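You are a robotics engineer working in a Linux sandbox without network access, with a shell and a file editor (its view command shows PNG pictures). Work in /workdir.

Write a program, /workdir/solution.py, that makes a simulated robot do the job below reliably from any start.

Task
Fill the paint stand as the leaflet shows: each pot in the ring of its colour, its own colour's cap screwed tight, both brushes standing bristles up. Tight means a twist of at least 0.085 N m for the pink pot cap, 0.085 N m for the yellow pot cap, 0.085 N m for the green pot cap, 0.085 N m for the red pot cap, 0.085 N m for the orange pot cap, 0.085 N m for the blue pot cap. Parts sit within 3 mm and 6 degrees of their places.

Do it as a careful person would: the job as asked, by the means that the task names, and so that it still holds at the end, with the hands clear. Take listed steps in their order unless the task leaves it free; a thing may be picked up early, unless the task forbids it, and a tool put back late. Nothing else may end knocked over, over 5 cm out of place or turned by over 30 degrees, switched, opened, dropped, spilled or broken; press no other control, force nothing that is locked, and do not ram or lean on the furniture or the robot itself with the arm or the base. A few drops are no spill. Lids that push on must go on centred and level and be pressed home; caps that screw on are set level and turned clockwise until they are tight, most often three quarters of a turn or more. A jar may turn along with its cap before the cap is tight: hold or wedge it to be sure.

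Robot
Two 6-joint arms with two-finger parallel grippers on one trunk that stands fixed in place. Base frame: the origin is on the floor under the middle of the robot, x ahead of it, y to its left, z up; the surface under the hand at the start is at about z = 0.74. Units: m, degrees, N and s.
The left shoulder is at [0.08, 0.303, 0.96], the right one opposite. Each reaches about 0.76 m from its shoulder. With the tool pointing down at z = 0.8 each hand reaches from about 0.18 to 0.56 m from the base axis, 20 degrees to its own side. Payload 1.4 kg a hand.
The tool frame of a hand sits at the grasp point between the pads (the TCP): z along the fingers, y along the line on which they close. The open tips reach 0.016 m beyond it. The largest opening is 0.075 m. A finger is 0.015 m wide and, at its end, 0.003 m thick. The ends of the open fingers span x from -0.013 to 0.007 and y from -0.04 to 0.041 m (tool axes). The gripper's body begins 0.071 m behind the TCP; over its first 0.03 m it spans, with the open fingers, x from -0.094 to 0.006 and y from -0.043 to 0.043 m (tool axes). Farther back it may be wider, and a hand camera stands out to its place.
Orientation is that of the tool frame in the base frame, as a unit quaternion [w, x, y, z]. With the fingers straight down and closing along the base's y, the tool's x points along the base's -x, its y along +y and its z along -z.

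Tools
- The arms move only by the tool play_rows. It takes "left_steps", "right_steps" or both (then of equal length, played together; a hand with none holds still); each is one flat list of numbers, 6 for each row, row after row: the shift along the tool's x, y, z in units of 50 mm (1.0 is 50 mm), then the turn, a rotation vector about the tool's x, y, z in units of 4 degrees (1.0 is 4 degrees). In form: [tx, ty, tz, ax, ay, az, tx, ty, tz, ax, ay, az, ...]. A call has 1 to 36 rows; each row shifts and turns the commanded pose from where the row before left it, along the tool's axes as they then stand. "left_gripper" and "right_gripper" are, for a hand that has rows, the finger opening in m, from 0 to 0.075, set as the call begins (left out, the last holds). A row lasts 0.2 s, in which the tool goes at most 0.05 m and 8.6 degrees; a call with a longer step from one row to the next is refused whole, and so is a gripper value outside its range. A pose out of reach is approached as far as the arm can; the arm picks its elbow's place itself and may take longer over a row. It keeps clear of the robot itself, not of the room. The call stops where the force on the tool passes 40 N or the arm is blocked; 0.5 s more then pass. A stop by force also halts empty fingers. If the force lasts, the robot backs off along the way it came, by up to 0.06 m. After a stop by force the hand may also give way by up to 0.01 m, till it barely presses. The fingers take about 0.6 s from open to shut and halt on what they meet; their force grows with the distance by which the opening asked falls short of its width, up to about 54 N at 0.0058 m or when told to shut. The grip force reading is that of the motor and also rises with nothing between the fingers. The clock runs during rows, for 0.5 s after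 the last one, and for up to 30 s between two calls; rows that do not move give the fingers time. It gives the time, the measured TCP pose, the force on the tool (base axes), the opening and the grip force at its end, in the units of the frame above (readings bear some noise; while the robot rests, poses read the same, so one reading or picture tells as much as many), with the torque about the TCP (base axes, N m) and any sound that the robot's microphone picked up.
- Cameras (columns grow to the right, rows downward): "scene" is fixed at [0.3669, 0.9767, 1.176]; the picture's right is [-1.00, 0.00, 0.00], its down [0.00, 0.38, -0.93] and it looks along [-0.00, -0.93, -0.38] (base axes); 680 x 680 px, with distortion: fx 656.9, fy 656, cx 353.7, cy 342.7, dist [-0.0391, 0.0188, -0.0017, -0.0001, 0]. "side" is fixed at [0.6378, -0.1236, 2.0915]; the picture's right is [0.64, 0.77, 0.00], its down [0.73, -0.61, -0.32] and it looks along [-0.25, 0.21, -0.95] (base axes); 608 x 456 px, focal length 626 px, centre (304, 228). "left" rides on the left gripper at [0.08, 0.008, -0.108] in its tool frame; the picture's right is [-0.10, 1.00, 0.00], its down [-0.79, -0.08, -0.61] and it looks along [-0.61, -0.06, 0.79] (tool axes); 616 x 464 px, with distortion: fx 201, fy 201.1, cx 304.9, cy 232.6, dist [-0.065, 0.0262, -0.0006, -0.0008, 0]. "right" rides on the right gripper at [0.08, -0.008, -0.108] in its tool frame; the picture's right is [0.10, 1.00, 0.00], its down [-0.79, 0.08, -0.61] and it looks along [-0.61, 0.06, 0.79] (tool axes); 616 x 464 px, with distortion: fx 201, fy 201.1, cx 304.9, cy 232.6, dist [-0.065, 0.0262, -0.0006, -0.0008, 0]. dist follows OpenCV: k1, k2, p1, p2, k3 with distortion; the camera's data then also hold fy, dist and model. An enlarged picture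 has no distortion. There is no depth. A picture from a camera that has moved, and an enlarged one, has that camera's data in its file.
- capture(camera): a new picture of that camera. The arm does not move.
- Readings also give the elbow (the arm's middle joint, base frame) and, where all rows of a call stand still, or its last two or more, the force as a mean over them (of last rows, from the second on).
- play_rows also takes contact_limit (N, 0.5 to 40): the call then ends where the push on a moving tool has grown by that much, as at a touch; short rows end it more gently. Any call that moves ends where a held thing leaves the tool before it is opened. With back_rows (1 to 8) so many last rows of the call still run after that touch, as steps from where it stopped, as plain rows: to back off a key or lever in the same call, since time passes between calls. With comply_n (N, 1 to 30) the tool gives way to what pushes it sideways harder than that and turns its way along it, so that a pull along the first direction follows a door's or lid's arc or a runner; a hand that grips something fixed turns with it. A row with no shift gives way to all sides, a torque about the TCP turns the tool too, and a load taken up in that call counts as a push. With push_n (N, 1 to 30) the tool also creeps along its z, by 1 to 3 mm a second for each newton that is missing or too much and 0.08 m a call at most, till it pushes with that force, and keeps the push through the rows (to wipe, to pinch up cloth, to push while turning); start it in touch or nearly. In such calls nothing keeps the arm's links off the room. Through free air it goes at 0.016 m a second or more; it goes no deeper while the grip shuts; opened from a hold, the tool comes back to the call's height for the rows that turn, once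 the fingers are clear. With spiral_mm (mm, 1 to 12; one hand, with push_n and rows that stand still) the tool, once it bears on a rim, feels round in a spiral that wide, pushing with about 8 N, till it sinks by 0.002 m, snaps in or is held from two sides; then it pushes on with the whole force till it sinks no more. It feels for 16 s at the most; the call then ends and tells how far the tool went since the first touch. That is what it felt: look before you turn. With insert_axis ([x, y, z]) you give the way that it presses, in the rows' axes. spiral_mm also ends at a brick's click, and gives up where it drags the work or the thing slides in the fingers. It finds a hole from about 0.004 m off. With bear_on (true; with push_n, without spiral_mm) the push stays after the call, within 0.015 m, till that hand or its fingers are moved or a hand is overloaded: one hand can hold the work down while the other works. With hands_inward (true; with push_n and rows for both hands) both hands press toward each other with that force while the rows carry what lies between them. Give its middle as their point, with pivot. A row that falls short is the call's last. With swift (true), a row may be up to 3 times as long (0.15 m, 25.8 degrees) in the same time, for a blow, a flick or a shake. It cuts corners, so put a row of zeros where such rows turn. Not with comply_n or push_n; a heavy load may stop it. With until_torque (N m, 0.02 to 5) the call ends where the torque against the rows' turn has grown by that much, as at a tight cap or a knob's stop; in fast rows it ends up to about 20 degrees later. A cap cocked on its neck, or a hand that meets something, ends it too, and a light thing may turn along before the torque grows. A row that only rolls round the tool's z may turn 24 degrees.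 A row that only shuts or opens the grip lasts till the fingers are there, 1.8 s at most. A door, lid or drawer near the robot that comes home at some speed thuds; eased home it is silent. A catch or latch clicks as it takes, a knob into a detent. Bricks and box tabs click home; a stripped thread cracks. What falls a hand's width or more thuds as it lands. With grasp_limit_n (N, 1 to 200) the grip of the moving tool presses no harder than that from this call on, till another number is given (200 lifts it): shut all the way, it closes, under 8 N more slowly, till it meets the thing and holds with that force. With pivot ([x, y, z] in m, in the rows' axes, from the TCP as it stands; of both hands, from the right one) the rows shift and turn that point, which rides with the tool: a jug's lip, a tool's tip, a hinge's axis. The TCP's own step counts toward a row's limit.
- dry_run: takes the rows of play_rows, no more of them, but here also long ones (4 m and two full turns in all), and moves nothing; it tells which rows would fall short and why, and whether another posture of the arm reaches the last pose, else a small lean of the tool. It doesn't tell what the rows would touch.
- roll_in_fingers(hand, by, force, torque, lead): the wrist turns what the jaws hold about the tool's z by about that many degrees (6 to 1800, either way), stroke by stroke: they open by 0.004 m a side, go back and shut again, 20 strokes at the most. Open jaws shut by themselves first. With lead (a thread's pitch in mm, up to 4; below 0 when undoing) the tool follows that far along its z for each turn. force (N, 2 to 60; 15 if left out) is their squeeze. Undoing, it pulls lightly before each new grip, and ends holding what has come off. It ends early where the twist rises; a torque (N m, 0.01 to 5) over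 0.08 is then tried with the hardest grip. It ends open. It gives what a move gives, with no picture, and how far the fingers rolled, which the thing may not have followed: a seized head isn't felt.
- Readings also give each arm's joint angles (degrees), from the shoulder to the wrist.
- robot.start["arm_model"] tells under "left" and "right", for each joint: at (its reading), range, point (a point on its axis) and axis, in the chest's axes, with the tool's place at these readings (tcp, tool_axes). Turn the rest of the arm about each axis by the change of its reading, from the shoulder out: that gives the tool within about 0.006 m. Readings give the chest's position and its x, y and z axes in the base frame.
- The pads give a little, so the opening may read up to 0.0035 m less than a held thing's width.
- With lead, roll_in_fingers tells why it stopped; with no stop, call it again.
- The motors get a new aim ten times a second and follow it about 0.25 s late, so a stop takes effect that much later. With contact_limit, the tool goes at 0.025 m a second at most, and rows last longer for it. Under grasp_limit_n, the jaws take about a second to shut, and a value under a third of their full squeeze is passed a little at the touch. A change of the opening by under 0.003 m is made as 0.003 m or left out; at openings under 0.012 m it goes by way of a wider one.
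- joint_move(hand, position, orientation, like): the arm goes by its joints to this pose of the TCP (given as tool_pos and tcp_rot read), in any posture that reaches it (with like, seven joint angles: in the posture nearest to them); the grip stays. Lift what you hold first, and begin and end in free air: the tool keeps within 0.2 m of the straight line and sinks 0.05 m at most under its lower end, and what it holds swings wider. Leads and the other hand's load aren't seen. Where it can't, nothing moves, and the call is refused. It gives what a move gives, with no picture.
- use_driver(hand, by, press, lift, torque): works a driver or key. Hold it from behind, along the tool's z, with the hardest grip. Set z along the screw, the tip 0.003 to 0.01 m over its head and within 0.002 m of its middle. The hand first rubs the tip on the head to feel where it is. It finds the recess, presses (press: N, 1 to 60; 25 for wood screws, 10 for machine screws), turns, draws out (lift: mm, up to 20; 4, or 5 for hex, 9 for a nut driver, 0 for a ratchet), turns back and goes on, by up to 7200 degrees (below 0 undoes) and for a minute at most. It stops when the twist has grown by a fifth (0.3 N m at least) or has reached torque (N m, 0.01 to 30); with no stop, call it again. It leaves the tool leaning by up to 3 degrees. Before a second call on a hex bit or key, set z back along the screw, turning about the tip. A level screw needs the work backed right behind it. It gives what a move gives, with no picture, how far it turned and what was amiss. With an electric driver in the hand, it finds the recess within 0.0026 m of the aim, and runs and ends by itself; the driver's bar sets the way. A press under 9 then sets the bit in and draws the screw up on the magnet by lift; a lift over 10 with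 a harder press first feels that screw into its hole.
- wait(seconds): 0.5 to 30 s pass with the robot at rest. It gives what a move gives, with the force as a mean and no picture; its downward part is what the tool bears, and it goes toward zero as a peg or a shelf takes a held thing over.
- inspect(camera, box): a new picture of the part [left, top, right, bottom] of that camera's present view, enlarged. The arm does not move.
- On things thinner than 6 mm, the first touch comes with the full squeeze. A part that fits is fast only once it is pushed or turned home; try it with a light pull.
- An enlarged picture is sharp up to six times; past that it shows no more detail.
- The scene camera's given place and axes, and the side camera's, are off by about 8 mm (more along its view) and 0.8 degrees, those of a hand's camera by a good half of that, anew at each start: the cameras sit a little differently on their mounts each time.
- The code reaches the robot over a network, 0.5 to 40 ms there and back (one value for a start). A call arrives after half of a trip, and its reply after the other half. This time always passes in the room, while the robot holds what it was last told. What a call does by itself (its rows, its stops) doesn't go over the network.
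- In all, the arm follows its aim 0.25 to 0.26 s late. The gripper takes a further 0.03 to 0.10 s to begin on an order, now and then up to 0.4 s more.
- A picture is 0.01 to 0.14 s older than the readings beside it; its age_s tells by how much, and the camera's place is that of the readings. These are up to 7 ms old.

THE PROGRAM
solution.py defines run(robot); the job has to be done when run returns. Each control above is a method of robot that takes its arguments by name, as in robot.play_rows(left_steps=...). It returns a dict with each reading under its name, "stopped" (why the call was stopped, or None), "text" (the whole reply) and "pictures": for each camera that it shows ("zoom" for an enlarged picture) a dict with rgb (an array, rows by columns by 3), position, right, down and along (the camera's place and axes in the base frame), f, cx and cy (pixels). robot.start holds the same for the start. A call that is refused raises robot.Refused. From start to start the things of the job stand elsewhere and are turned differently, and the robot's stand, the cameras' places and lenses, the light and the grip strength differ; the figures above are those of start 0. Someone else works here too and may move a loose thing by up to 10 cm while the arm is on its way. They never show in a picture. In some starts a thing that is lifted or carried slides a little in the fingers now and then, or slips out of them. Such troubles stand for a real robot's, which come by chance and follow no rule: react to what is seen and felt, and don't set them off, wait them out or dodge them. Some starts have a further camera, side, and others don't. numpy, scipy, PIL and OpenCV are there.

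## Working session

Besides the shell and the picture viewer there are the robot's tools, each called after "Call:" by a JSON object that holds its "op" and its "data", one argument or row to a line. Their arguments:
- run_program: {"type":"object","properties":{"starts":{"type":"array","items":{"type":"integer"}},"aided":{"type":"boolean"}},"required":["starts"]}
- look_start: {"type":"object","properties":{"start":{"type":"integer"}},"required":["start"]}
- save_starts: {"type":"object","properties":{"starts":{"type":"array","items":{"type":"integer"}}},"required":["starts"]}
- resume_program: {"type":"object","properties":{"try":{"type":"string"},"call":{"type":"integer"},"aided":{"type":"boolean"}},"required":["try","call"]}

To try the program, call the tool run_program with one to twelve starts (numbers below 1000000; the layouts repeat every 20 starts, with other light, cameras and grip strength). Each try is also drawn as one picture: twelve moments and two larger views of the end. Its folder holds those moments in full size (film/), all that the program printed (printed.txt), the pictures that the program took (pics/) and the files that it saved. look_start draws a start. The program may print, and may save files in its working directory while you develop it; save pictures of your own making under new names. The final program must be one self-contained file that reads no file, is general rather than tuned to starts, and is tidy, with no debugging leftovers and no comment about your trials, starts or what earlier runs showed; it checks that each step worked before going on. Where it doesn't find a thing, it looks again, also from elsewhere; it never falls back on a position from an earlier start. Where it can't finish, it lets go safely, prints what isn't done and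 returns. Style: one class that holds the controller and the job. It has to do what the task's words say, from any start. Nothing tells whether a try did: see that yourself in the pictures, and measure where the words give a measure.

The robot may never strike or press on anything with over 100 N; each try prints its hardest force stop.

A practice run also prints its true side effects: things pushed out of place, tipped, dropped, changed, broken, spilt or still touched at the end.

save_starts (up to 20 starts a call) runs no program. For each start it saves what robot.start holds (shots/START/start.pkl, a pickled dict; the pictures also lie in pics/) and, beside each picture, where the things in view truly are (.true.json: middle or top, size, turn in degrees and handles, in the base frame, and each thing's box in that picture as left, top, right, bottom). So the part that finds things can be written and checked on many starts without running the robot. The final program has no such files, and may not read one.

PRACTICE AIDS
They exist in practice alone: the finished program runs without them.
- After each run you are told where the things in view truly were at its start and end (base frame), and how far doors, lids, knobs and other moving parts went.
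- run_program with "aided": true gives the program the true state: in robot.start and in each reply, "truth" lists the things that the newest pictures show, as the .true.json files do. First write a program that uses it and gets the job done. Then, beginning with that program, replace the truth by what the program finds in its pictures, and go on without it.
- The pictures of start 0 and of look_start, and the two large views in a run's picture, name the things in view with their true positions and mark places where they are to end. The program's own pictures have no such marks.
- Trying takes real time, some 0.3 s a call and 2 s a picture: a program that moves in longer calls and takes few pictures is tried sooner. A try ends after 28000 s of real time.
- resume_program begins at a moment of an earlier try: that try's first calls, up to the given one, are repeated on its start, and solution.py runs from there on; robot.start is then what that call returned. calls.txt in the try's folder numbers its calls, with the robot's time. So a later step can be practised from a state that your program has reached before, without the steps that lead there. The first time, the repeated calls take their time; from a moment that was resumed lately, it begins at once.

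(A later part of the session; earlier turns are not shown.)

```bash
cd /workdir && cat src/10_geometry.py
```

```text
"""Fills the paint stand in the leaflet's order: six pots, six caps, two brushes."""
from types import SimpleNamespace

import cv2
import numpy as np
from scipy.ndimage import gaussian_filter1d
from scipy.optimize import least_squares, linear_sum_assignment, minimize
from scipy.spatial.transform import Rotation

DEG = np.pi / 180
MM = 0.001
UP = np.array([0.0, 0.0, 1.0])
NO_FORCE = np.zeros(3)
HANDS = ("left", "right")

# The arms. Joints: base, shoulder, elbow, wrist pitch, wrist yaw, roll.
BASE = {"left": np.array([0.06, 0.3, 0.96]), "right": np.array([0.06, -0.3, 0.96])}
SHOULDER, UPPER_ARM, FOREARM, WRIST = 0.02, 0.264, np.array([0.245, 0.0, 0.06]), 0.074
WRIST_TO_TCP = np.array([-0.044, 0.0, -0.1663])
TOOL_DOWN = np.diag([-1.0, 1.0, -1.0])
JOINT_RANGE = np.array([[-148, 148], [-88, 118], [14, 175], [-88, 88], [-88, 88], [-118, 118]]) * DEG
JOINT_LAG = np.array([0.25, 0.55, 0.35, 0.25, 0.38, 0.28]) * DEG
BEAM_X, BEAM_Z = 0.175, 0.86
STIFFNESS = np.array([80.0, 80.0, 80.0, 10.0, 10.0, 10.0])
BACKLASH = np.r_[[0.07 * DEG] * 6, [0] * 6, [0.3 * MM] * 3, [0] * 3]

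# The hands, in the tool's frame. Balls (x, y, z, radius) cover them; a finger's y counts from its pad.
TIP_CORNER = np.array([5.0, 1.5, 16.0]) * MM
PAD = np.array([-1.0, 0.0, 11.0]) * MM
FINGER_BALLS = np.array([[2, 2, 13, 3], [-4, 2, 13, 3], [1, 3, 3, 5], [-9, 3, 2, 5], [0, 5, -10, 7],
                         [-15, 5, -10, 7], [-2, 7, -25, 9], [-28, 7, -25, 9], [-5, 12, -48, 14],
                         [-50, 9, -45, 13], [-90, 9, -50, 13]]) * MM
BODY_BALLS = np.array([[85, 0, -115, 19], [50, 0, -115, 12], [15, 0, -115, 12], [-15, 0, -85, 25],
                       [-80, 0, -85, 28], [-44, 0, -130, 35]]) * MM

# The stand, in its own frame: the origin is the middle of its top.
TABLE_Z, TRAY_Z, TRAY_RIM_Z, STAND_Z = 0.74, 0.745, 0.76, 0.774
STAND_HALF, STAND_DOUBT = np.array([0.145, 0.075]), np.array([0.05, 0.05, 0.3])
WELLS = {"green": (0.064, 0.034), "yellow": (0.0, 0.034), "pink": (-0.064, 0.034),
         "blue": (0.064, -0.034), "orange": (0.0, -0.034), "red": (-0.064, -0.034)}
BRUSH_HOLES = ((0.122, 0.034), (-0.122, 0.034))
FREE_CORNERS = ((0.118, -0.042), (-0.118, -0.042))
RING_OUTER, RING_INNER, HOLE_RADIUS = 24.55 * MM, 18.1 * MM, 7.65 * MM
RING_HUE = {"pink": 47, "yellow": -87, "green": -162, "red": 10, "orange": -37, "blue": 114}

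# The parts are round. Heights on them count from the middle of their foot.
LENGTH = {"pot": 0.036, "cap": 0.012, "brush": 0.136}
RADIUS = {"pot": 0.016, "cap": 0.016, "brush": 0.007}
OPENING = {"pot": 0.048, "cap": 0.046, "brush": 0.032}
SEAT = {"pot": -0.013, "cap": 0.014, "brush": -0.027}
RIM, THREAD_START = 0.023, 0.017
HANDLE_GRIP, FERRULE_GRIP, BRUSH_REST_Z = 0.045, 0.098, 0.762

# How the hands work. A lookout is a distance from the arm's base, a turn inward and a tilt.
EASY_TILT, GRIP_FORCE = 15 * DEG, 20
HOOK_TILT, HOOK_OFFSET = 5 * DEG, 2.5 * MM
LOOKOUTS = ((0.25, 0, -8), (0.42, 0, 10), (0.42, 30, 10), (0.26, 35, -8), (0.49, 5, 25), (0.49, 35, 25),
            (0.38, -30, 10), (0.34, 65, 5))

# Each paint's range of hues and least saturation, and the lines on each part that pictures are matched with:
# (radius, height, which half) for circles, (radius, from height, to height) for sides, in millimetres.
PAINTS = {"green": (-175, -115, 0.3), "yellow": (-105, -73, 0.62), "orange": (-73, -22, 0.58), "red": (-22, 15, 0.42),
          "pink": (15, 43, 0.4), "purple": (38, 75, 0.3), "blue": (85, 140, 0.27)}
WOOD = np.array([0.18, -0.29])
CIRCLES = {"pot": ((14.03, 35.5, "far"), (15.45, 0.5, "near")),
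           "cap": ((11.3, 12.0, "whole"), (14.95, 11.5, "far"), (15.6, 0.3, "near")),
           "brush": ((5.5, 0.0, "near"), (6.2, 88.0, "band"))}
SIDES = {"pot": (15.85, 3, 21), "cap": (15.68, 1, 9), "brush": (7.0, 4, 72)}


# ---------------------------------------------------------------- geometry

def rot_x(a):
    c, s = np.cos(a), np.sin(a)
    return np.array([[1, 0, 0], [0, c, -s], [0, s, c]])


def rot_y(a):
    c, s = np.cos(a), np.sin(a)
    return np.array([[c, 0, s], [0, 1, 0], [-s, 0, c]])


def rot_z(a):
    c, s = np.cos(a), np.sin(a)
    return np.array([[c, -s, 0], [s, c, 0], [0, 0, 1]])


def rot(vector):
    return cv2.Rodrigues(np.asarray(vector, float))[0]


def rotvec(matrix):
    return Rotation.from_matrix(matrix).as_rotvec()


def norm(v):
    return np.linalg.norm(v, axis=-1)


def unit(v):
    return v / (norm(v)[..., None] + 1e-12)


def wrap(angle):
    return (angle + np.pi) % (2 * np.pi) - np.pi


def align(a, b):
    """The smallest rotation that takes the direction a to the direction b."""
    axis = np.cross(a, b)
    return rot(unit(axis) * np.arctan2(norm(axis), a @ b))


def tool(heading, tilt):
    """Fingers closing level, facing along heading, tilted forward from straight down."""
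    return rot_z(heading) @ rot_y(-tilt) @ TOOL_DOWN


def grasp_pose(foot, axis, height, tilt, heading):
    """The tool's pose with the pads at this height on a part, tilted from the part's axis."""
    R = align(UP, axis) @ tool(heading, tilt)
    return foot + height * axis - R @ PAD, R


def grasps(kind):
    """The grasps that suit a kind of part: the pads' height on it and the tool's tilt."""
    if kind == "brush":
        return [(FERRULE_GRIP, tilt) for tilt in np.arange(45, 76, 5) * DEG]
    lowest = 0.016 if kind == "pot" else 0.001
    return [(lowest + 0.005 * np.cos(tilt) + 0.007 * np.sin(tilt), tilt) for tilt in np.arange(0, 51, 5) * DEG]


def facing(direction):
    return np.array([np.cos(direction), np.sin(direction), 0.0])


def other(hand):
    return HANDS[1 - HANDS.index(hand)]


def bearing(hand, point):
    return np.arctan2(point[1] - BASE[hand][1], point[0] - BASE[hand][0])


def forward(hand, q):
    """The tool's place and axes, with a point on each joint's axis and that axis."""
    turret = rot_z(q[0])
    shoulder = BASE[hand] + turret[:, 0] * SHOULDER
    elbow = shoulder + (turret @ rot_y(q[1]))[:, 2] * UPPER_ARM
    knuckle = elbow + turret @ rot_y(q[1] + q[2] - np.pi / 2) @ FOREARM
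    pitched = turret @ rot_y(q[1] + q[2] + q[3] - np.pi)
    wrist = knuckle - pitched[:, 2] * WRIST
    flange = pitched @ rot_x(q[4]) @ rot_z(q[5])
    points = np.array([BASE[hand], shoulder, elbow, knuckle, wrist, wrist])
    axes = np.array([UP, turret[:, 1], turret[:, 1], turret[:, 1], pitched[:, 0], flange[:, 2]])
    return wrist + flange @ WRIST_TO_TCP, flange @ TOOL_DOWN, points, axes


def jacobian(hand, q, offset=np.zeros(3)):
    """How the joints move and turn a point that rides with the tool."""
    p, R, points, axes = forward(hand, q)
    return np.vstack([np.cross(axes, p + R @ offset - points).T, axes.T])


def inverse(hand, p, R, margin=0.0):
    """The joint angles for a tool pose, or None where the arm cannot take it."""
    flange = R @ TOOL_DOWN
    w = p - flange @ WRIST_TO_TCP - BASE[hand]
    turret = np.arctan2(w[1], w[0])
    n = rot_z(-turret) @ flange
    pitch = np.arctan2(n[0, 2], n[2, 2])
    out, up = np.hypot(w[0], w[1]) + WRIST * np.sin(pitch) - SHOULDER, w[2] + WRIST * np.cos(pitch)
    fore = np.hypot(FOREARM[0], FOREARM[2])
    cosine = (out ** 2 + up ** 2 - UPPER_ARM ** 2 - fore ** 2) / (2 * UPPER_ARM * fore)
    if abs(cosine) > 1:
        return None
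    bend = np.arccos(cosine)
    shoulder = np.arctan2(out, up) - np.arctan2(fore * np.sin(bend), UPPER_ARM + fore * cosine)
    elbow = bend + np.arctan2(FOREARM[2], FOREARM[0])
    q = np.array([turret, shoulder, elbow, pitch + np.pi - shoulder - elbow,
                  -np.arcsin(np.clip(n[1, 2], -1, 1)), np.arctan2(n[1, 0], n[1, 1])])
    inside = (q > JOINT_RANGE[:, 0] + margin) & (q < JOINT_RANGE[:, 1] - margin)
    return q if inside.all() else None


def joint_steps(hand, start, end):
    """Even steps from one set of joint angles to another, one for each row."""
    way = norm(forward(hand, end)[0] - forward(hand, start)[0])
    count = int(np.ceil(max(way / 0.03, np.abs(end - start).max() / (6 * DEG)) - 0.02))
    return [start + (end - start) * (step + 1) / count for step in range(count)]


def weight_torques(hand, q):
    """Roughly what the arm's weight asks of each joint, less its usual value (N m)."""
    _, R, points, axes = forward(hand, q)
    centres = np.vstack([(points[1:4] + points[2:5]) / 2, points[4] + R[:, 2] * 0.06])
    moments = np.cross(centres[None] - points[:, None], -9.8 * UP) @ axes[:, :, None]
    masses = np.array([[0, 0, 0, 0], [1.2, 1, 0.45, 1], [0, 1, 0.45, 1], [0, 0, 0.45, 1],
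                       [0, 0, 0, 1], [0, 0, 0, 0]])
    return (masses * moments[..., 0]).sum(1) - [0, 9.5, 5, 0.4, 0, 0]


def bent_pose(hand, q, errors):
    """Where the fingers truly are, given joint zeros, sag and a fixed offset of the hand."""
    p, R = forward(hand, q + errors[:6] + errors[6:12] * weight_torques(hand, q))[:2]
    return p + R @ errors[12:15], R @ rot(errors[15:18])


def hand_balls(p, R, opening):
    """Balls that cover both fingers and then the rest of the hand."""
    finger = FINGER_BALLS + [0, opening / 2, 0, 0]
    balls = np.vstack([finger, finger * [1, -1, 1, 1], BODY_BALLS])
    return np.c_[p + balls[:, :3] @ R.T, balls[:, 3]]


def make_part(kind, colour, place):
    """A part's record. It lies at foot and axis, or sits at held_foot and held_axis in the frame of a hand.

    home is its place in the stand's frame, and spot is where it is there, once it has been put in."""
    return SimpleNamespace(kind=kind, colour=colour, name=f"{colour} {kind}", home=np.r_[place, SEAT[kind]],
                           foot=None, axis=UP, hand=None, held_foot=None, held_axis=None,
                           onward=[], spot=None, done=False)


def distance_to_part(points, kind, foot, axis):
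    along = (points - foot) @ axis
    beside = norm(points - foot - along[:, None] * axis) - RADIUS[kind]
    beyond = np.abs(along - LENGTH[kind] / 2) - LENGTH[kind] / 2
    return np.hypot(np.maximum(beside, 0), np.maximum(beyond, 0))


def read_pose(reply, hand):
    w, x, y, z = reply[hand + "_tcp_rot"]
    return np.array(reply[hand + "_tool_pos"], float), Rotation.from_quat([x, y, z, w]).as_matrix()


def read_joints(reply, hand):
    """The joint readings, sharpened by the finer reading of the tool's pose."""
    q = (np.array(reply[hand + "_joint angles"])[[0, 1, 3, 4, 5, 6]] - [0, 0, 0, 0, 90, 0]) * DEG
    q *= [-1, 1, 1, 1, 1, 1] if hand == "left" else [1, 1, 1, 1, -1, -1]
    (p, R), (p0, R0) = read_pose(reply, hand), forward(hand, q)[:2]
    weights = np.repeat([1 / (0.08 * MM), 1 / (0.06 * DEG)], 3)
    rows = np.vstack([jacobian(hand, q) * weights[:, None], np.eye(6) / (0.035 * DEG)])
    misses = np.r_[np.r_[p - p0, rotvec(R @ R0.T)] * weights, np.zeros(6)]
    return q + np.linalg.lstsq(rows, misses, rcond=None)[0]
```

```bash
cd /workdir && cat src/40_control.py
```

```text
class Setback(Exception):
    """A step did not work and has to be tried again."""


class PaintStandJob:
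    """The controller of both arms and the job that it does."""

    def __init__(self, robot):
        self.robot = robot
        self.now = robot.start
        self.aim, self.mount, self.lens, self.cast = {}, {}, {}, {}
        for hand in HANDS:
            p, R = self.aim[hand] = read_pose(robot.start, hand)
            picture = robot.start["pictures"][hand]
            axes = Rotation.from_matrix(np.c_[picture["right"], picture["down"], picture["along"]]).as_matrix()
            self.mount[hand] = (R.T @ (picture["position"] - p), R.T @ axes)
            self.lens[hand] = make_view(picture, None, None, None)
            self.cast[hand] = wood_chroma(self.lens[hand]) - WOOD
        self.parts = [make_part(kind, colour, well) for kind in ("pot", "cap") for colour, well in WELLS.items()]
        self.parts += [make_part("brush", "purple", hole) for hole in BRUSH_HOLES]
        self.stand_found = False
        self.parked = dict.fromkeys(HANDS, False)
        self.pressing = dict.fromkeys(HANDS, NO_FORCE)
        # What is learnt from the rings: 18 errors of each arm, then the stand's x, y and turn.
        arm = np.r_[[0.5 * DEG] + [1.5 * DEG] * 5, [0, 0.1 * DEG, 0.3 * DEG, 0.3 * DEG, 0.3 * DEG, 0],
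                    [4 * MM] * 3, DEG, DEG, 2 * DEG]
        self.state = np.zeros(39)
        self.doubt = np.diag(np.r_[arm, arm, STAND_DOUBT] ** 2)
        self.backlash = dict.fromkeys(HANDS, np.zeros(18))

    # ------------------------------------------------------------ where things are

    def errors(self, hand, state=None):
        first = 18 * HANDS.index(hand)
        return self.state[first:first + 18] + self.backlash[hand] if state is None else state[first:first + 18]

    def joints(self, hand):
        return read_joints(self.now, hand)

    def pose(self, hand):
        """The true place and axes of the fingers."""
        return bent_pose(hand, self.joints(hand), self.errors(hand))

    def joints_for(self, hand, p, R, margin=1.5 * DEG):
        """The joint readings at which the fingers truly take this pose, or None."""
        read_p, read_R = p, R
        for _ in range(4):
            q = inverse(hand, read_p, read_R, -10 * DEG)
            if q is None:
                read_p = read_p + 0.01 * unit(BASE[hand] - read_p)
                continue
            true_p, true_R = bent_pose(hand, q, self.errors(hand))
            read_p, read_R = read_p + p - true_p, R @ true_R.T @ read_R
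        return None if q is None else inverse(hand, read_p, read_R, margin)

    def stand(self, state=None):
        x, y, turn = (self.state if state is None else state)[36:]
        return np.array([x, y, STAND_Z]), rot_z(turn)

    def on_stand(self, spot, height=None):
        place, axes = self.stand()
        return place + axes @ (spot if height is None else np.r_[spot[:2], height])

    def in_stand_frame(self, point):
        place, axes = self.stand()
        return (point - place) @ axes

    def load(self, hand):
        return next((part for part in self.parts if part.hand == hand), None)

    def held_pose(self, hand):
        """The true foot and axis of what a hand holds."""
        (p, R), part = self.pose(hand), self.load(hand)
        return p + R @ part.held_foot, R @ part.held_axis

    def held_grasp(self, part):
        return (PAD - part.held_foot) @ part.held_axis, np.arctan2(-part.held_axis[0], -part.held_axis[2])

    def carry_pose(self, part, foot, axis, heading):
        """The pose of the hand that brings the part in it to this foot and axis."""
        R = grasp_pose(foot, axis, *self.held_grasp(part), heading)[1]
        R = align(R @ part.held_axis, axis) @ R
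        return foot - R @ part.held_foot, R

    def clearance(self, hand, p, R, opening, target=None):
        """How far the hand stays from all but its target; with no target, its load counts too."""
        balls, load = hand_balls(p, R, opening), self.load(hand)
        if load and not target:
            line = load.held_foot + np.outer(np.linspace(0.3 * RADIUS[load.kind], LENGTH[load.kind], 9), load.held_axis)
            balls = np.vstack([balls, np.c_[p + line @ R.T, np.full(9, RADIUS[load.kind])]])
        centres, radii, fingers = balls[:, :3], balls[:, 3], np.arange(len(balls)) < 2 * len(FINGER_BALLS)
        gaps = [np.where(fingers & (target is not None), 1.0, centres[:, 2] - TRAY_RIM_Z - radii)]
        gaps.append(norm(np.maximum(centres[:, ::2] - [BEAM_X, BEAM_Z], 0)) - radii)
        if self.stand_found:
            local = self.in_stand_frame(centres)
            gap = norm(np.maximum(np.c_[np.abs(local[:, :2]) - STAND_HALF, local[:, 2]], 0)) - radii
            gaps.append(gap[~fingers | (local[:, 2] < 0)] if target else gap)
        for part in self.parts:
            near_target = target and part.colour == target.colour and part.done and part.kind == "pot"
            if part.foot is not None and not part.hand and part is not target and not near_target:
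                gaps.append(distance_to_part(centres, part.kind, part.foot, part.axis) - radii)
        return np.concatenate(gaps).min()

    # ------------------------------------------------------------ moving

    def note(self, reply):
        """Takes in a reply's readings and checks that each hand still has its load."""
        self.now = reply
        for part in self.parts:
            if part.hand and reply[part.hand + "_width"] < RADIUS[part.kind]:
                part.hand = part.foot = None
                raise Setback(f"the {part.name} slipped out of the fingers")

    def play(self, hand, path):
        """Plays joint positions, one a row, and keeps track of the commanded pose."""
        (p, R), rows, aims = self.aim[hand], [], []
        for q in path:
            next_p, next_R = forward(hand, q)[:2]
            parts = int(max(norm(next_p - p) / 0.045, norm(rotvec(R.T @ next_R)) / (8 * DEG))) + 1
            for left in range(parts, 0, -1):
                shift = np.round(R.T @ (next_p - p) / left, 4)
                turn = np.round(rotvec(R.T @ next_R) / DEG / left, 2)
                p, R = p + R @ shift, R @ rot(turn * DEG)
                rows.append(np.r_[shift / 0.05, turn / 4])
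                aims.append((p, R))
        for first in range(0, len(rows), 36):
            reply = self.robot.play_rows(**{hand + "_steps": np.ravel(rows[first:first + 36]).tolist()})
            self.aim[hand] = read_pose(reply, hand) if reply["stopped"] else aims[:first + 36][-1]
            self.note(reply)
            if reply["stopped"]:
                return False
        return True

    def follow(self, hand, path, forces=None):
        """Follows joint positions. Each moving joint is led by what friction holds it back,
        and by what its spring needs to press with the given force."""
        here, led = self.joints(hand), []
        aimed = inverse(hand, *self.aim[hand], -10 * DEG)
        lead = np.clip(0 if aimed is None else aimed - here, -JOINT_LAG, JOINT_LAG)
        for q, force in zip(path, forces or [NO_FORCE] * len(path)):
            moving = np.abs(q - here) > 0.08 * DEG
            lead = np.where(moving, np.sign(q - here) * JOINT_LAG, lead * 0.5)
            here = np.where(moving, q, here)
            led.append(q + lead + jacobian(hand, q, PAD)[:3].T @ force / STIFFNESS)
        self.pressing[hand] = NO_FORCE
        arrived = self.play(hand, led + led[-1:] * 2)
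        self.pressing[hand] = force * arrived
        return arrived

    def move(self, hand, stops, speed=0.05):
        """Goes straight from stop to stop. A stop is a true pose and the force to press with there."""
        (p, R), force, path, forces = self.pose(hand), self.pressing[hand], [], []
        for next_p, next_R, next_force in stops:
            turn = rotvec(next_R @ R.T)
            count = max(norm(next_p - p) / (0.2 * speed), norm(turn) / (6 * DEG), norm(next_force - force) / 4, 1)
            for share in np.linspace(0, 1, int(np.ceil(count)) + 1)[1:]:
                path.append(self.joints_for(hand, p + (next_p - p) * share, rot(turn * share) @ R))
                forces.append(force + (next_force - force) * share)
            p, R, force = next_p, next_R, next_force
        if any(q is None for q in path):
            raise Setback(f"the {hand} hand cannot reach {np.round(p, 3)}")
        return self.follow(hand, path, forces)

    def shift(self, hand, way):
        p, R = self.pose(hand)
        self.move(hand, [(p + way, R, NO_FORCE)])

    def carry(self, part, feet, heading, axis=UP, speed=0.05):
        self.move(part.hand, [(*self.carry_pose(part, foot, axis, heading), NO_FORCE) for foot in feet], speed)

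    def above(self, hand, p, R, height):
        """The joints for a pose raised to this height, and drawn toward an easy one if it must be."""
        toward = bearing(hand, p)
        easy, turn = BASE[hand] + 0.35 * facing(toward), rotvec(tool(toward, 30 * DEG) @ R.T)
        for share in np.arange(0, 1, 0.05):
            q = self.joints_for(hand, np.r_[(p + share * (easy - p))[:2], max(p[2], height)], rot(share * turn) @ R)
            if q is not None and (q[2] > 28 * DEG or p[2] >= height):
                return q
        return None

    def travel(self, hand, p, R):
        """Goes to a true pose over everything on the table, no higher than is needed."""
        if not self.parked[other(hand)] and not self.load(other(hand)):
            self.park(other(hand))
        self.cross(hand, p, R)

    def cross(self, hand, p, R):
        self.backlash[hand] = np.zeros(18)
        here, goal, best = self.joints(hand), self.joints_for(hand, p, R), (-0.008, None)

        def gap(path):
            return min([self.clearance(hand, *bent_pose(hand, q, self.errors(hand)), self.now[hand + "_width"])
                        for q in path] + [0.018])

        for height in np.arange(0.83, 1.1, 0.025):
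            up, over = self.above(hand, *self.pose(hand), height), self.above(hand, p, R, height)
            if goal is None or up is None or over is None or best[0] > -MM:
                break
            legs = [joint_steps(hand, *ends) for ends in ((here, up), (up, over), (over, goal))]
            margin = min(gap(legs[0]) - gap([here]), gap([up] + legs[1]) - 0.018, gap(legs[2]) - gap([goal]))
            best = max(best, (margin, sum(legs, []) or [goal]), key=lambda way: way[0])
        if best[1] is None:
            raise Setback(f"the {hand} hand has no free way to {np.round(p, 3)}")
        self.parked[hand] = False
        if not self.follow(hand, best[1]):
            raise Setback(f"the {hand} hand met something on its way")

    def park(self, hand):
        outward = np.sign(BASE[hand][1]) * 45 * DEG
        self.cross(hand, BASE[hand] + 0.3 * facing(outward), tool(outward, EASY_TILT))
        self.parked[hand] = True

    def grip(self, hand, opening, force=200):
        rows = 3 if opening else 6
        self.note(self.robot.play_rows(**{hand + "_steps": [0.0] * 6 * rows, hand + "_gripper": opening},
                                       grasp_limit_n=force))
        return self.now[hand + "_width"]

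    # ------------------------------------------------------------ looking

    def camera(self, hand):
        (p, R), (offset, axes) = self.pose(hand), self.mount[hand]
        return p + R @ offset, R @ axes

    def look(self, hand, points=None, margin=12):
        """A picture from a hand's camera, enlarged round these points if some are given."""
        p, R = self.camera(hand)
        if points is None:
            return make_view(self.robot.capture(camera=hand)["pictures"][hand], p, R, self.cast[hand])
        size = np.array(self.lens[hand].rgb.shape[1::-1])
        uv = np.clip(pixels(self.lens[hand], (np.array(points) - p) @ R), 0, size)
        share = np.clip(((np.ptp(uv, axis=0) + 2 * margin) / size).max(), 1 / 5.5, 0.7)
        corner = np.clip((uv.min(0) + uv.max(0) - share * size) / 2, 0, size * (1 - share))
        box = [int(v) for v in np.r_[corner, corner + share * size]]
        return make_view(self.robot.inspect(camera=hand, box=box)["pictures"]["zoom"], p, R, self.cast[hand])

    def find_fingertips(self, hand):
        """Finds where the camera truly sits, from the fingertips at several openings."""
        tips = []
        for opening in (0.075, 0.055, 0.035, 0.02):
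            width = self.grip(hand, opening)
            p, R = self.pose(hand)
            corners = [TIP_CORNER * [1, side, 1] + [0, side * width / 2, 0] for side in (-1, 1)]
            view = self.look(hand, [p + R @ corner for corner in corners], 22)
            for corner in corners:
                guess, behind = project(view, p + np.array([corner, corner - [0, 0, 0.01]]) @ R.T)
                found = find_tip(view, guess, unit(guess - behind))
                if found is not None:
                    tips.append((view, corner, found))
        offset, axes = self.mount[hand]

        def misses(d):
            return np.ravel([(pixels(view, (corner - offset - d[:3]) @ axes @ rot_z(d[3])) - found) * 145 / view.f[0]
                             for view, corner, found in tips])

        if len(tips) < 6:
            return False
        fit = least_squares(misses, np.zeros(4), loss="soft_l1", f_scale=0.1, x_scale=[MM, MM, MM, DEG])
        fit = least_squares(misses, fit.x, loss="cauchy", f_scale=0.2, x_scale=[MM, MM, MM, DEG])
        print("TIPS", hand, fit.x / [MM, MM, MM, DEG], np.round(fit.fun, 2))  #DBG
        if np.sum(norm(fit.fun.reshape(-1, 2)) < 0.4) < 6 or norm(fit.x[:3]) > 0.03:
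            return False
        self.mount[hand] = (offset + fit.x[:3], axes @ rot_z(fit.x[3]))
        return True

    def learn(self, hand, view, rough):
        """Fits the rings in a view and refines the arm's errors and the stand's place."""
        fit = fit_stand(view, *self.stand(), rough)
        if fit is None:
            print("unseen", end="\n" if rough else " ")  #DBG
            return False
        seen_R, seen_t, information = fit
        q, (offset, axes), first = self.joints(hand), self.mount[hand], 18 * HANDS.index(hand)

        def misses(state):
            (p, R), (place, turn) = bent_pose(hand, q, self.errors(hand, state)), self.stand(state)
            return np.r_[rotvec((R @ axes).T @ turn @ seen_R.T), (R @ axes).T @ (place - p - R @ offset) - seen_t]

        state = self.state
        for _ in range(3):
            miss = misses(state)
            slopes = np.array([(misses(state + 1e-6 * e) - miss) / 1e-6 for e in np.eye(39)]).T
            slack = slopes[:, first:first + 18] * BACKLASH
            spread = slopes @ self.doubt @ slopes.T + slack @ slack.T + 4 * np.linalg.inv(information)
            surprise = miss + slopes @ (self.state - state)
            weighted = np.linalg.solve(spread, surprise)
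            state = self.state - self.doubt @ slopes.T @ weighted
        print("LEARN", hand, int(rough), np.round(surprise[:3] / DEG, 2), np.round(surprise[3:] / MM, 1), round(surprise @ weighted, 1), np.round(state[36:] * [1, 1, 1 / DEG], 4))  #DBG
        self.state, self.backlash[hand] = state, -BACKLASH * (slack.T @ weighted)
        self.doubt = self.doubt - self.doubt @ slopes.T @ np.linalg.solve(spread, slopes @ self.doubt)
        for part in self.parts:
            if part.spot is not None:
                part.foot = self.on_stand(part.spot)
        return True

    def sight(self, hand, spot=(0, 0), rough=False):
        """Looks at the rings and holes round a spot, to know just where this hand is over the stand."""
        corners = [self.on_stand((0.6 * spot[0] + x, y), 0) for x in (-0.09, 0.09) for y in (-0.06, 0.06)]
        view = self.look(hand, corners)
        print("SIGHT", self.robot.n, end=" ")  #DBG
        return self.learn(hand, view, rough) or self.learn(hand, view, not rough)

    def measure(self, hand, part, foot, axis, slack, lean=2 * DEG):
        """The foot and axis of a part that is expected here, from an enlarged picture, or None."""
        view = self.look(hand, [foot, foot + axis * LENGTH[part.kind]], 36)
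        for reach in (3 * MM, 10 * MM):
            found = fit_part(view, part.kind, part.colour, foot, axis, np.array(slack) * MM, lean, reach)
            print("MEASURE", self.robot.n, part.name, slack, None if found is None else (np.round((found[0] - foot) / MM, 1), round(np.arccos(min(1, found[1] @ axis)) / DEG, 1)))  #DBG
            if found is not None:
                return found
        return None

    def measure_held(self, part, resting_z=None):
        """Sees how a part sits in the fingers. Where it rests on something, its height is known."""
        foot, axis = self.held_pose(part.hand)
        if resting_z is None:
            found = self.measure(part.hand, part, foot, axis, (3, 3, 3))
        else:
            found = self.measure(part.hand, part, np.r_[foot[:2], resting_z], axis, (3, 3, 0.05))
        if found is not None:
            p, R = self.pose(part.hand)
            part.held_foot, part.held_axis = (found[0] - p) @ R, found[1] @ R
        return found is not None
```

```bash
cd /workdir && cat src/50_plan.py src/60_job.py
```

```text
    # ------------------------------------------------------------ finding

    def lookouts(self, hand):
        """Takes a hand from one place with a wide view to the next, and gives its heading at each."""
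        for radius, turn, tilt in LOOKOUTS:
            heading = -np.sign(BASE[hand][1]) * turn * DEG
            self.travel(hand, BASE[hand] + radius * facing(heading) - 0.02 * UP, tool(heading, tilt * DEG))
            yield heading

    def find_stand(self):
        """Looks round till the stand's rings are seen, and then at them with each hand from several sides."""
        self.stand_found = False
        self.doubt[36:] = self.doubt[:, 36:] = 0
        self.doubt[36:, 36:] = np.diag(STAND_DOUBT ** 2)
        for hand in HANDS:
            for _ in self.lookouts(hand):
                score, place = spot_stand(self.look(hand))
                print("STAND", hand, score, place)  #DBG
                if score > 3:
                    self.state = np.r_[self.state[:36], place]
                    self.stand_found = self.sight(hand, rough=True)
                if self.stand_found:
                    return all([self.study_stand(each) for each in (hand, other(hand))])
        return False

    def study_stand(self, hand):
        seen, toward = 0, bearing(hand, self.stand()[0])
        for turn, tilt, height in ((0, 15, 0.13), (45, 25, 0.1), (-45, 25, 0.1), (0, 38, 0.1), (20, 5, 0.12)):
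            R = tool(toward + turn * DEG, tilt * DEG)
            for back in np.arange(0.03, 0.3, 0.01):
                p = self.on_stand((0, 0), height) - back * facing(toward)
                if self.joints_for(hand, p, R, 20 * DEG) is not None:
                    self.travel(hand, p, R)
                    seen += self.sight(hand, rough=True)
                    break
        return seen >= 2

    def notice(self, hand, centre, half):
        """Notes the loose parts that an enlarged picture of a place shows, and gives them."""
        view, noticed = self.look(hand, centre + half * circle(8)), []
        loose = [part for part in self.parts if not part.hand and part.spot is None]
        floor = STAND_Z if centre[2] > STAND_Z - 0.006 else TRAY_Z
        for kind in ("pot", "cap"):
            parts = [part for part in loose if part.kind == kind]
            found = spot_upright(view, kind, [part.colour for part in parts], floor, centre, half)
            for part in parts:
                score, foot = found[part.colour]
                if score > 0.65 and fit_part(view, kind, part.colour, foot, UP, np.array([10, 10, 6]) * MM, 2 * DEG):
                    part.foot, part.axis = foot, UP
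                    noticed.append(part)
        brushes = [part for part in loose if part.kind == "brush"]
        found = spot_brushes(view, BRUSH_REST_Z, centre, half + 0.05)
        ways = [[0.03 if part.foot is None else norm(part.foot - foot) for part in brushes] for foot, _ in found]
        for row, column in zip(*linear_sum_assignment(np.reshape(ways, (len(found), len(brushes))))):
            brushes[column].foot, brushes[column].axis = found[row]
            noticed.append(brushes[column])
        print("NOTICE", self.robot.n, hand, [part.name for part in noticed])  #DBG
        return noticed

    def search(self, hand, parts):
        """Looks round with a hand till the places of these parts are known."""
        for heading in self.lookouts(hand):
            ahead = np.r_[self.pose(hand)[0][:2], TRAY_Z] + 0.02 * facing(heading)
            for aside in (0, 0.14, -0.14):
                self.notice(hand, ahead + aside * facing(heading + np.pi / 2), 0.12)
                if all(part.foot is not None for part in parts):
                    return True
        return False

    # ------------------------------------------------------------ planning

    def stance(self, hand, part, foot, axis, grasp, swing=0.0):
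        """The cheapest way to stand at a part with this grasp (height, tilt): cost and heading.

        swing is how far the hand has to turn to either side there."""
        toward = bearing(hand, foot)
        headings = toward + np.arange(-80, 81, 10) * DEG if axis[2] > 0.7 else [np.arctan2(axis[1], axis[0])]
        best = (np.inf, None)
        for heading in sorted(headings, key=lambda h: abs(h - toward)):
            cost = abs(grasp[1] - EASY_TILT) / (12 * DEG) + abs(wrap(heading - toward)) / (40 * DEG)
            if cost > best[0]:
                break
            elbow, gap = np.inf, np.inf
            for turn, lift in ((0, 0), (0, 0.03), (0, 0.06)) + (((swing, 0), (-swing, 0)) if swing else ()):
                room = self.room(hand, part, *grasp_pose(foot + lift * UP, axis, *grasp, heading + turn))
                elbow, gap = np.minimum((elbow, gap), room)
                if gap <= 0:
                    break
            else:
                cost += max(55 * DEG - elbow, 0) / (8 * DEG) + max(0.014 - gap, 0) / (3 * MM)
                best = min(best, (cost, heading))
        return best

    def room(self, hand, part, p, R):
        """The elbow's bend and the open hand's clearance in a pose at a part; zeros if it is out of reach."""
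        q = self.joints_for(hand, p, R, 8 * DEG)
        if q is None or q[2] < 30 * DEG or (p + R @ self.mount[hand][0])[0] < BEAM_X + 0.01:
            return 0.0, 0.0
        return q[2], self.clearance(hand, p, R, OPENING[part.kind], part)

    def stances(self, part, foot, axis, choice, swing=0.0):
        """Cost and heading for each hand and grasp that can work on a part at this place."""
        found = {(hand, grasp): self.stance(hand, part, foot, axis, grasp, swing) for hand in HANDS for grasp in choice}
        return {way: stance for way, stance in found.items() if stance[1] is not None}

    def home_stances(self, part, choice):
        return self.stances(part, self.on_stand(part.home), UP, choice, 15 * DEG * (part.kind == "cap"))

    def route(self, part):
        """The cheapest hand, grasp and heading to take a part with, and the stages on its way home:
        a corner of the stand to set a pot or cap down on, or the grasps that a brush is passed on to."""
        puts = self.home_stances(part, grasps(part.kind))
        takes = self.stances(part, part.foot, part.axis, grasps(part.kind))
        routes = [(takes[way][0] + puts[way][0], way, takes[way][1], []) for way in takes if way in puts]
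        if part.kind == "brush":
            choice = [(height, tilt * DEG) for height in (HANDLE_GRIP, FERRULE_GRIP) for tilt in range(80, 116, 5)]
            for (hand, grasp), (cost, heading) in self.stances(part, part.foot, part.axis, choice).items():
                between = [] if grasp[0] == HANDLE_GRIP else [(HANDLE_GRIP, 90 * DEG)]
                routes += [(cost + puts[way][0] + 3 + 3 * len(between), (hand, grasp), heading, between + [way[1]])
                           for way in puts if (way[0] == hand) == bool(between)]
        elif not any(route[0] < 5 for route in routes) and part.foot[2] < STAND_Z - 0.012:
            for corner in FREE_CORNERS:
                stops = self.stances(part, self.on_stand(corner, 0), UP, grasps(part.kind))
                onward = min([stops[way][0] + puts[way][0] for way in stops if way in puts], default=np.inf)
                routes += [(max(takes[way][0] + stops[way][0], onward) + 3, way, takes[way][1], [corner])
                           for way in takes if way in stops and onward < np.inf]
        if not routes:
            raise Setback(f"no hand can bring the {part.name} to its place")
        cost, (hand, grasp), heading, onward = min(routes, key=lambda route: route[0])
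        print("ROUTE", part.name, round(cost, 1), hand, round(grasp[0], 3), round(grasp[1] / DEG), round(heading / DEG), onward)  #DBG
        return hand, grasp, heading, onward

    def heading_at(self, part, foot, swing=0.0):
        """The best heading to bring a held part to this place with."""
        heading = self.stance(part.hand, part, foot, UP, self.held_grasp(part), swing)[1]
        if heading is None:
            raise Setback(f"the {part.hand} hand cannot bring the {part.name} to {np.round(foot, 3)}")
        return heading

    # ------------------------------------------------------------ taking and putting

    def take(self, part):
        """Goes over a part, looks again and, if it is still there, takes it."""
        expected, (hand, grasp, heading, part.onward) = part.foot, self.route(part)
        p, R = grasp_pose(part.foot, part.axis, *grasp, heading)
        self.travel(hand, p + 0.075 * UP, R)
        self.grip(hand, OPENING[part.kind])
        middle = part.foot + 0.05 * part.axis * [1, 1, 0]
        if not any(seen is part for half in (0.075, 0.14) for seen in self.notice(hand, middle, half)):
            part.foot = None
            raise Setback(f"the {part.name} is not where it was")
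        if norm(part.foot - expected) < 0.015:
            self.close_in(part, hand, grasp, heading, UP, (0.04 if part.kind == "pot" else 0.028, 0))
            self.clasp(part, hand)
            self.shift(hand, 0.045 * UP)
            if not self.measure_held(part):
                raise Setback(f"the {part.name} is not seen well in the fingers")

    def close_in(self, part, hand, grasp, heading, way, distances):
        """Brings the open fingers round a part in steps, measuring its place before each."""
        for distance in distances:
            found = self.measure(hand, part, part.foot, part.axis, (10, 10, 6))
            if found is None:
                raise Setback(f"the {part.name} is not seen well")
            part.foot = found[0]
            if part.kind == "brush":
                part.axis = found[1]
                heading = heading if part.hand else np.arctan2(part.axis[1], part.axis[0])
            p, R = grasp_pose(part.foot, part.axis, *grasp, heading)
            self.move(hand, [(p + distance * way, R, NO_FORCE)])
        print("AT", self.robot.n, np.round((self.pose(hand)[0] - p) @ R / MM, 1))  #DBG

    def clasp(self, part, hand):
        """Shuts the fingers on a part and checks its width."""
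        width = self.grip(hand, 0, GRIP_FORCE)
        print("CLASP", self.robot.n, part.name, width)  #DBG
        if not -3.5 * MM < width - 2 * RADIUS[part.kind] < 1.5 * MM:
            self.grip(hand, OPENING[part.kind])
            raise Setback(f"the fingers did not shut on the {part.name}")
        p, R = self.pose(hand)
        part.hand, part.held_foot, part.held_axis = hand, (part.foot - p) @ R, part.axis @ R
        part.held_foot[1] = part.held_axis[1] = 0

    def let_go(self, part):
        """Opens the fingers and raises them; gives the hand."""
        hand = part.hand
        part.foot, part.axis, part.hand = self.held_pose(hand)[0], UP, None
        self.grip(hand, OPENING[part.kind])
        self.shift(hand, 0.045 * UP)
        return hand

    def set_down(self, part, corner):
        """Stands a pot or cap on a free corner of the stand, to be taken anew."""
        heading = self.heading_at(part, self.on_stand(corner, 0))
        self.travel(part.hand, *self.carry_pose(part, self.on_stand(corner, 0.035), UP, heading))
        self.sight(part.hand)
        self.measure_held(part)
        self.carry(part, [self.on_stand(corner, -0.004)], heading)
        self.let_go(part)

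    def insert(self, part):
        """Puts a pot into its well or a brush into its hole, and checks that it stands there."""
        hand, heading = part.hand, self.heading_at(part, self.on_stand(part.home))
        self.travel(hand, *self.carry_pose(part, self.on_stand(part.home, 0.04), UP, heading))
        self.sight(hand, part.home)
        self.measure_held(part)
        for attempt in range(6):
            self.carry(part, [self.on_stand(part.home, 0.012)], heading)
            self.sight(hand, part.home)
            if not attempt:
                self.measure_held(part)
            self.carry(part, [self.on_stand(part.home, 0.003), self.on_stand(part.home, -0.012)], heading, speed=0.02)
            print("INSERT", self.robot.n, np.round((self.held_pose(hand)[0] - self.on_stand(part.home)) / MM, 1))  #DBG
            if self.held_pose(hand)[0][2] < STAND_Z - 0.006:
                break
            self.sight(hand, part.home)
            self.measure_held(part, STAND_Z)
        else:
            raise Setback(f"the {part.name} does not go in")
        seated = self.carry_pose(part, self.on_stand(part.home), UP, heading)
        self.move(hand, [(*seated, force * -UP) for force in (0, 3, 3, 1)])
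        print("SEATED", self.robot.n, np.round((self.held_pose(hand)[0] - self.on_stand(part.home)) / MM, 1))  #DBG
        self.let_go(part)
        self.confirm(part, hand)

    def confirm(self, part, hand):
        """Looks whether a part stands in its place."""
        self.sight(hand, part.home)
        found = self.measure(hand, part, self.on_stand(part.home), UP, (2, 2, 1))
        if found is None or norm(found[0] - self.on_stand(part.home)) > 4 * MM or found[1][2] < np.cos(6 * DEG):
            raise Setback(f"the {part.name} does not stand in its place")
        part.spot, part.done = np.r_[self.in_stand_frame(found[0])[:2], part.home[2]], True
        part.foot = self.on_stand(part.spot)

    # ------------------------------------------------------------ caps

    def start_cap(self, cap):
        """Hooks a cap's low edge over the neck, then slides and levels it till it sinks onto the thread."""
        hand, heading = cap.hand, self.heading_at(cap, self.on_stand(cap.home), 15 * DEG)
        pot = next(part for part in self.parts if part.colour == cap.colour)
        low = -facing(heading)
        leaning, first = rot(np.cross(UP, low) * HOOK_TILT) @ UP, heading + 15 * DEG
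        self.travel(hand, *self.carry_pose(cap, self.on_stand(pot.spot, RIM + 0.035), leaning, first))
        for _ in range(6):
            self.sight(hand)
            found = self.measure(hand, pot, pot.foot, UP, (1.5, 1.5, 0.2), DEG)
            if found is not None:
                pot.spot = np.r_[self.in_stand_frame(found[0])[:2], pot.home[2]]
            self.measure_held(cap)
            self.carry(cap, [self.on_stand(pot.spot, RIM + 0.012) + HOOK_OFFSET * low], first, leaning)
            self.sight(hand)
            rim = self.on_stand(pot.spot, RIM)
            self.carry(cap, [rim + HOOK_OFFSET * low + lift * UP for lift in (0.003, -0.005)], first, leaning, 0.02)
            self.sight(hand)
            rim = self.on_stand(pot.spot, RIM)
            self.measure_held(cap, rim[2])
            offset = self.held_pose(hand)[0] - rim
            print("TOUCH", self.robot.n, np.round(offset @ rot_z(heading) / MM, 1))  #DBG
            stops = [(offset, leaning, 0, 0), (0 * low, leaning, 15, 1.5), (-0.003 * UP, UP, 25, 0.5), (-0.006 * UP, UP, 30, 0)]
            self.move(hand, [(*self.carry_pose(cap, rim + way, axis, first - turn * DEG), -4 * UP - push * low)
                             for way, axis, turn, push in stops], 0.01)
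            print("HOOK", self.robot.n, np.round((self.held_pose(hand)[0] - rim) @ rot_z(heading) / MM, 1))  #DBG
            if self.held_pose(hand)[0][2] < rim[2] - 3.5 * MM:
                self.move(hand, [(*self.pose(hand), -UP)])
                cap.spot = np.r_[pot.spot[:2], THREAD_START]
                return self.let_go(cap)
            self.carry(cap, [rim + 0.004 * UP], heading)
            self.carry(cap, [rim + 0.035 * UP], first, leaning)
        raise Setback(f"the {cap.name} does not sink onto its neck")

    def turn_range(self, hand, cap, grasp, heading):
        """The headings between which the hand can turn a cap, from the leftmost to the rightmost."""
        ends = []
        for side in (1, -1):
            end = heading + side * 25 * DEG
            for turn in heading + side * np.arange(30, 51, 5) * DEG:
                if self.room(hand, cap, *grasp_pose(cap.foot, UP, *grasp, turn))[1] < 0.005:
                    break
                end = turn
            ends.append(end)
        return ends

    def screw(self, cap):
        """Turns a cap down in strokes. In the last ones it wedges the pot in its well."""
        ways = self.stances(cap, cap.foot, UP, [(0.006, tilt) for _, tilt in grasps("cap")], 25 * DEG)
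        if not ways:
            raise Setback(f"no hand can turn the {cap.name}")
        (hand, grasp), (_, heading) = min(ways.items(), key=lambda way: way[1])
        first, last = self.turn_range(hand, cap, grasp, heading)
        self.travel(hand, *grasp_pose(self.on_stand(cap.spot, 0.05), UP, *grasp, heading))
        self.grip(hand, OPENING["cap"])
        self.sight(hand)
        found = self.measure(hand, cap, self.on_stand(cap.spot), UP, (1, 1, 3))
        print("ON", self.robot.n, hand, round(grasp[1] / DEG), self.dbg(hand, cap))  #DBG
        here, turned, wedged = heading, 0.0, 0.0

        def arc(start, end, force):
            foot = self.on_stand(cap.spot, max(THREAD_START - turned / (2 * np.pi) * 2.5 * MM, SEAT["cap"]))
            count = int(abs(end - start) / (6 * DEG)) + 2
            return [(*grasp_pose(foot, UP, *grasp, turn), force) for turn in np.linspace(start, end, count)]

        while wedged < 90 * DEG:
            self.move(hand, arc(here, first, NO_FORCE))
            width = self.grip(hand, 0)
            if abs(width - 0.031) > 2 * MM:
                self.grip(hand, OPENING["cap"])
                raise Setback(f"the fingers did not shut on the {cap.name}")
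            hard = turned > 290 * DEG
            force = -26 * UP + 10 * facing(bearing(hand, cap.foot)) if hard else -10 * UP
            stroke = arc(first, last, force)
            self.move(hand, stroke)
            print("STROKE", self.robot.n, round(turned / DEG), round((first - last) / DEG), width, self.now[hand + "_contact_force"], self.now[hand + "_torque"], self.dbg(hand, cap))  #DBG
            self.move(hand, [(*stroke[-1][:2], -UP)])
            self.grip(hand, OPENING["cap"])
            here, turned, wedged = last, turned + first - last, wedged + hard * (first - last)
        self.move(hand, arc(here, heading, NO_FORCE))
        self.shift(hand, 0.035 * UP)
        self.confirm(cap, hand)

    # ------------------------------------------------------------ brushes

    def meeting(self, brush, grasp):
        """Where a brush is best passed on to this grasp: its foot and axis, and each hand's heading."""
        ways = ((brush.hand, self.held_grasp(brush)), (other(brush.hand), grasp))

        def unpack(v):
            return np.array([0.36, 0, 0.96]) + 0.15 * v[:3], unit(np.r_[v[3:5], 1]), v[5:] - np.sign([BASE[hand][1] for hand, _ in ways]) * 1.4

        def cost(v):
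            foot, axis, headings = unpack(v)
            margins, balls = [(foot[2] - 0.9) * 10 + 0.4, (foot[0] - 0.3) * 10 + 0.4], []
            for (hand, way), heading in zip(ways, headings):
                p, R = grasp_pose(foot, axis, *way, heading)
                balls.append(hand_balls(p, R, OPENING["brush"]))
                for q in (inverse(hand, p - back * R[:, 2], R, -np.pi) for back in (0, 0.07)):
                    margins += [-2] if q is None else [*(q - JOINT_RANGE[:, 0]), *(JOINT_RANGE[:, 1] - q), q[2] - 0.6]
            a, b = balls[0][:, None], balls[1]
            margins.append((norm(a[..., :3] - b[:, :3]) - a[..., 3] - b[:, 3]).min() * 20)
            return np.exp(-8 * np.array(margins)).sum() + 0.01 * v @ v

        best = minimize(cost, np.zeros(7), method="Powell", options={"xtol": 0.02, "ftol": 0.01})
        print("MEET", best.fun, unpack(best.x))  #DBG
        return unpack(best.x)

    def hand_over(self, brush, grasp):
        """Passes a brush to the other hand in the air."""
        giver, taker = brush.hand, other(brush.hand)
        foot, axis, headings = self.meeting(brush, grasp)
        self.travel(giver, *self.carry_pose(brush, foot, axis, headings[0]))
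        self.measure_held(brush)
        brush.foot, brush.axis = self.held_pose(giver)
        p, R = grasp_pose(brush.foot, brush.axis, *grasp, headings[1])
        self.grip(taker, OPENING["brush"])
        self.travel(taker, p - 0.07 * R[:, 2], R)
        self.close_in(brush, taker, grasp, headings[1], -R[:, 2], (0.03, 0))
        self.clasp(brush, taker)
        brush.onward.pop(0)
        self.grip(giver, OPENING["brush"])
        self.shift(giver, -0.07 * self.pose(giver)[1][:, 2])
        self.park(giver)
        self.measure_held(brush)

    # ------------------------------------------------------------ the job

    def advance(self, part):
        """Takes the next step with a part."""
        if part.spot is not None:
            self.screw(part)
        elif part.foot is None:
            if not any(self.search(hand, [part]) for hand in self.finders(part)):
                raise Setback(f"the {part.name} is not found")
        elif not part.hand:
            self.take(part)
        elif part.onward:
            (self.hand_over if part.kind == "brush" else self.set_down)(part, part.onward[0])
        else:
            (self.start_cap if part.kind == "cap" else self.insert)(part)

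    def complete(self, part):
        """Works on a part till it is in its place, trying again after a setback."""
        for _ in range(20):
            try:
                self.advance(part)
            except (Setback, self.robot.Refused) as trouble:
                print(f"Setback: {trouble}")
                self.on_setback(trouble)  #DBG
            if part.done:
                return True
        return False

    def finders(self, part):
        return HANDS if part.kind == "pot" else HANDS[::-1]

    def prepare(self):
        """Learns where the cameras, the stand and the parts are."""
        for hand in HANDS:
            self.park(hand)
        for hand in HANDS:
            if not self.find_fingertips(hand):
                any(self.find_fingertips(hand) for _ in self.lookouts(hand))
        if not self.find_stand():
            raise Setback("the stand is not found")
        for hand in HANDS:
            self.search(hand, [part for part in self.parts if self.finders(part)[0] == hand])
```

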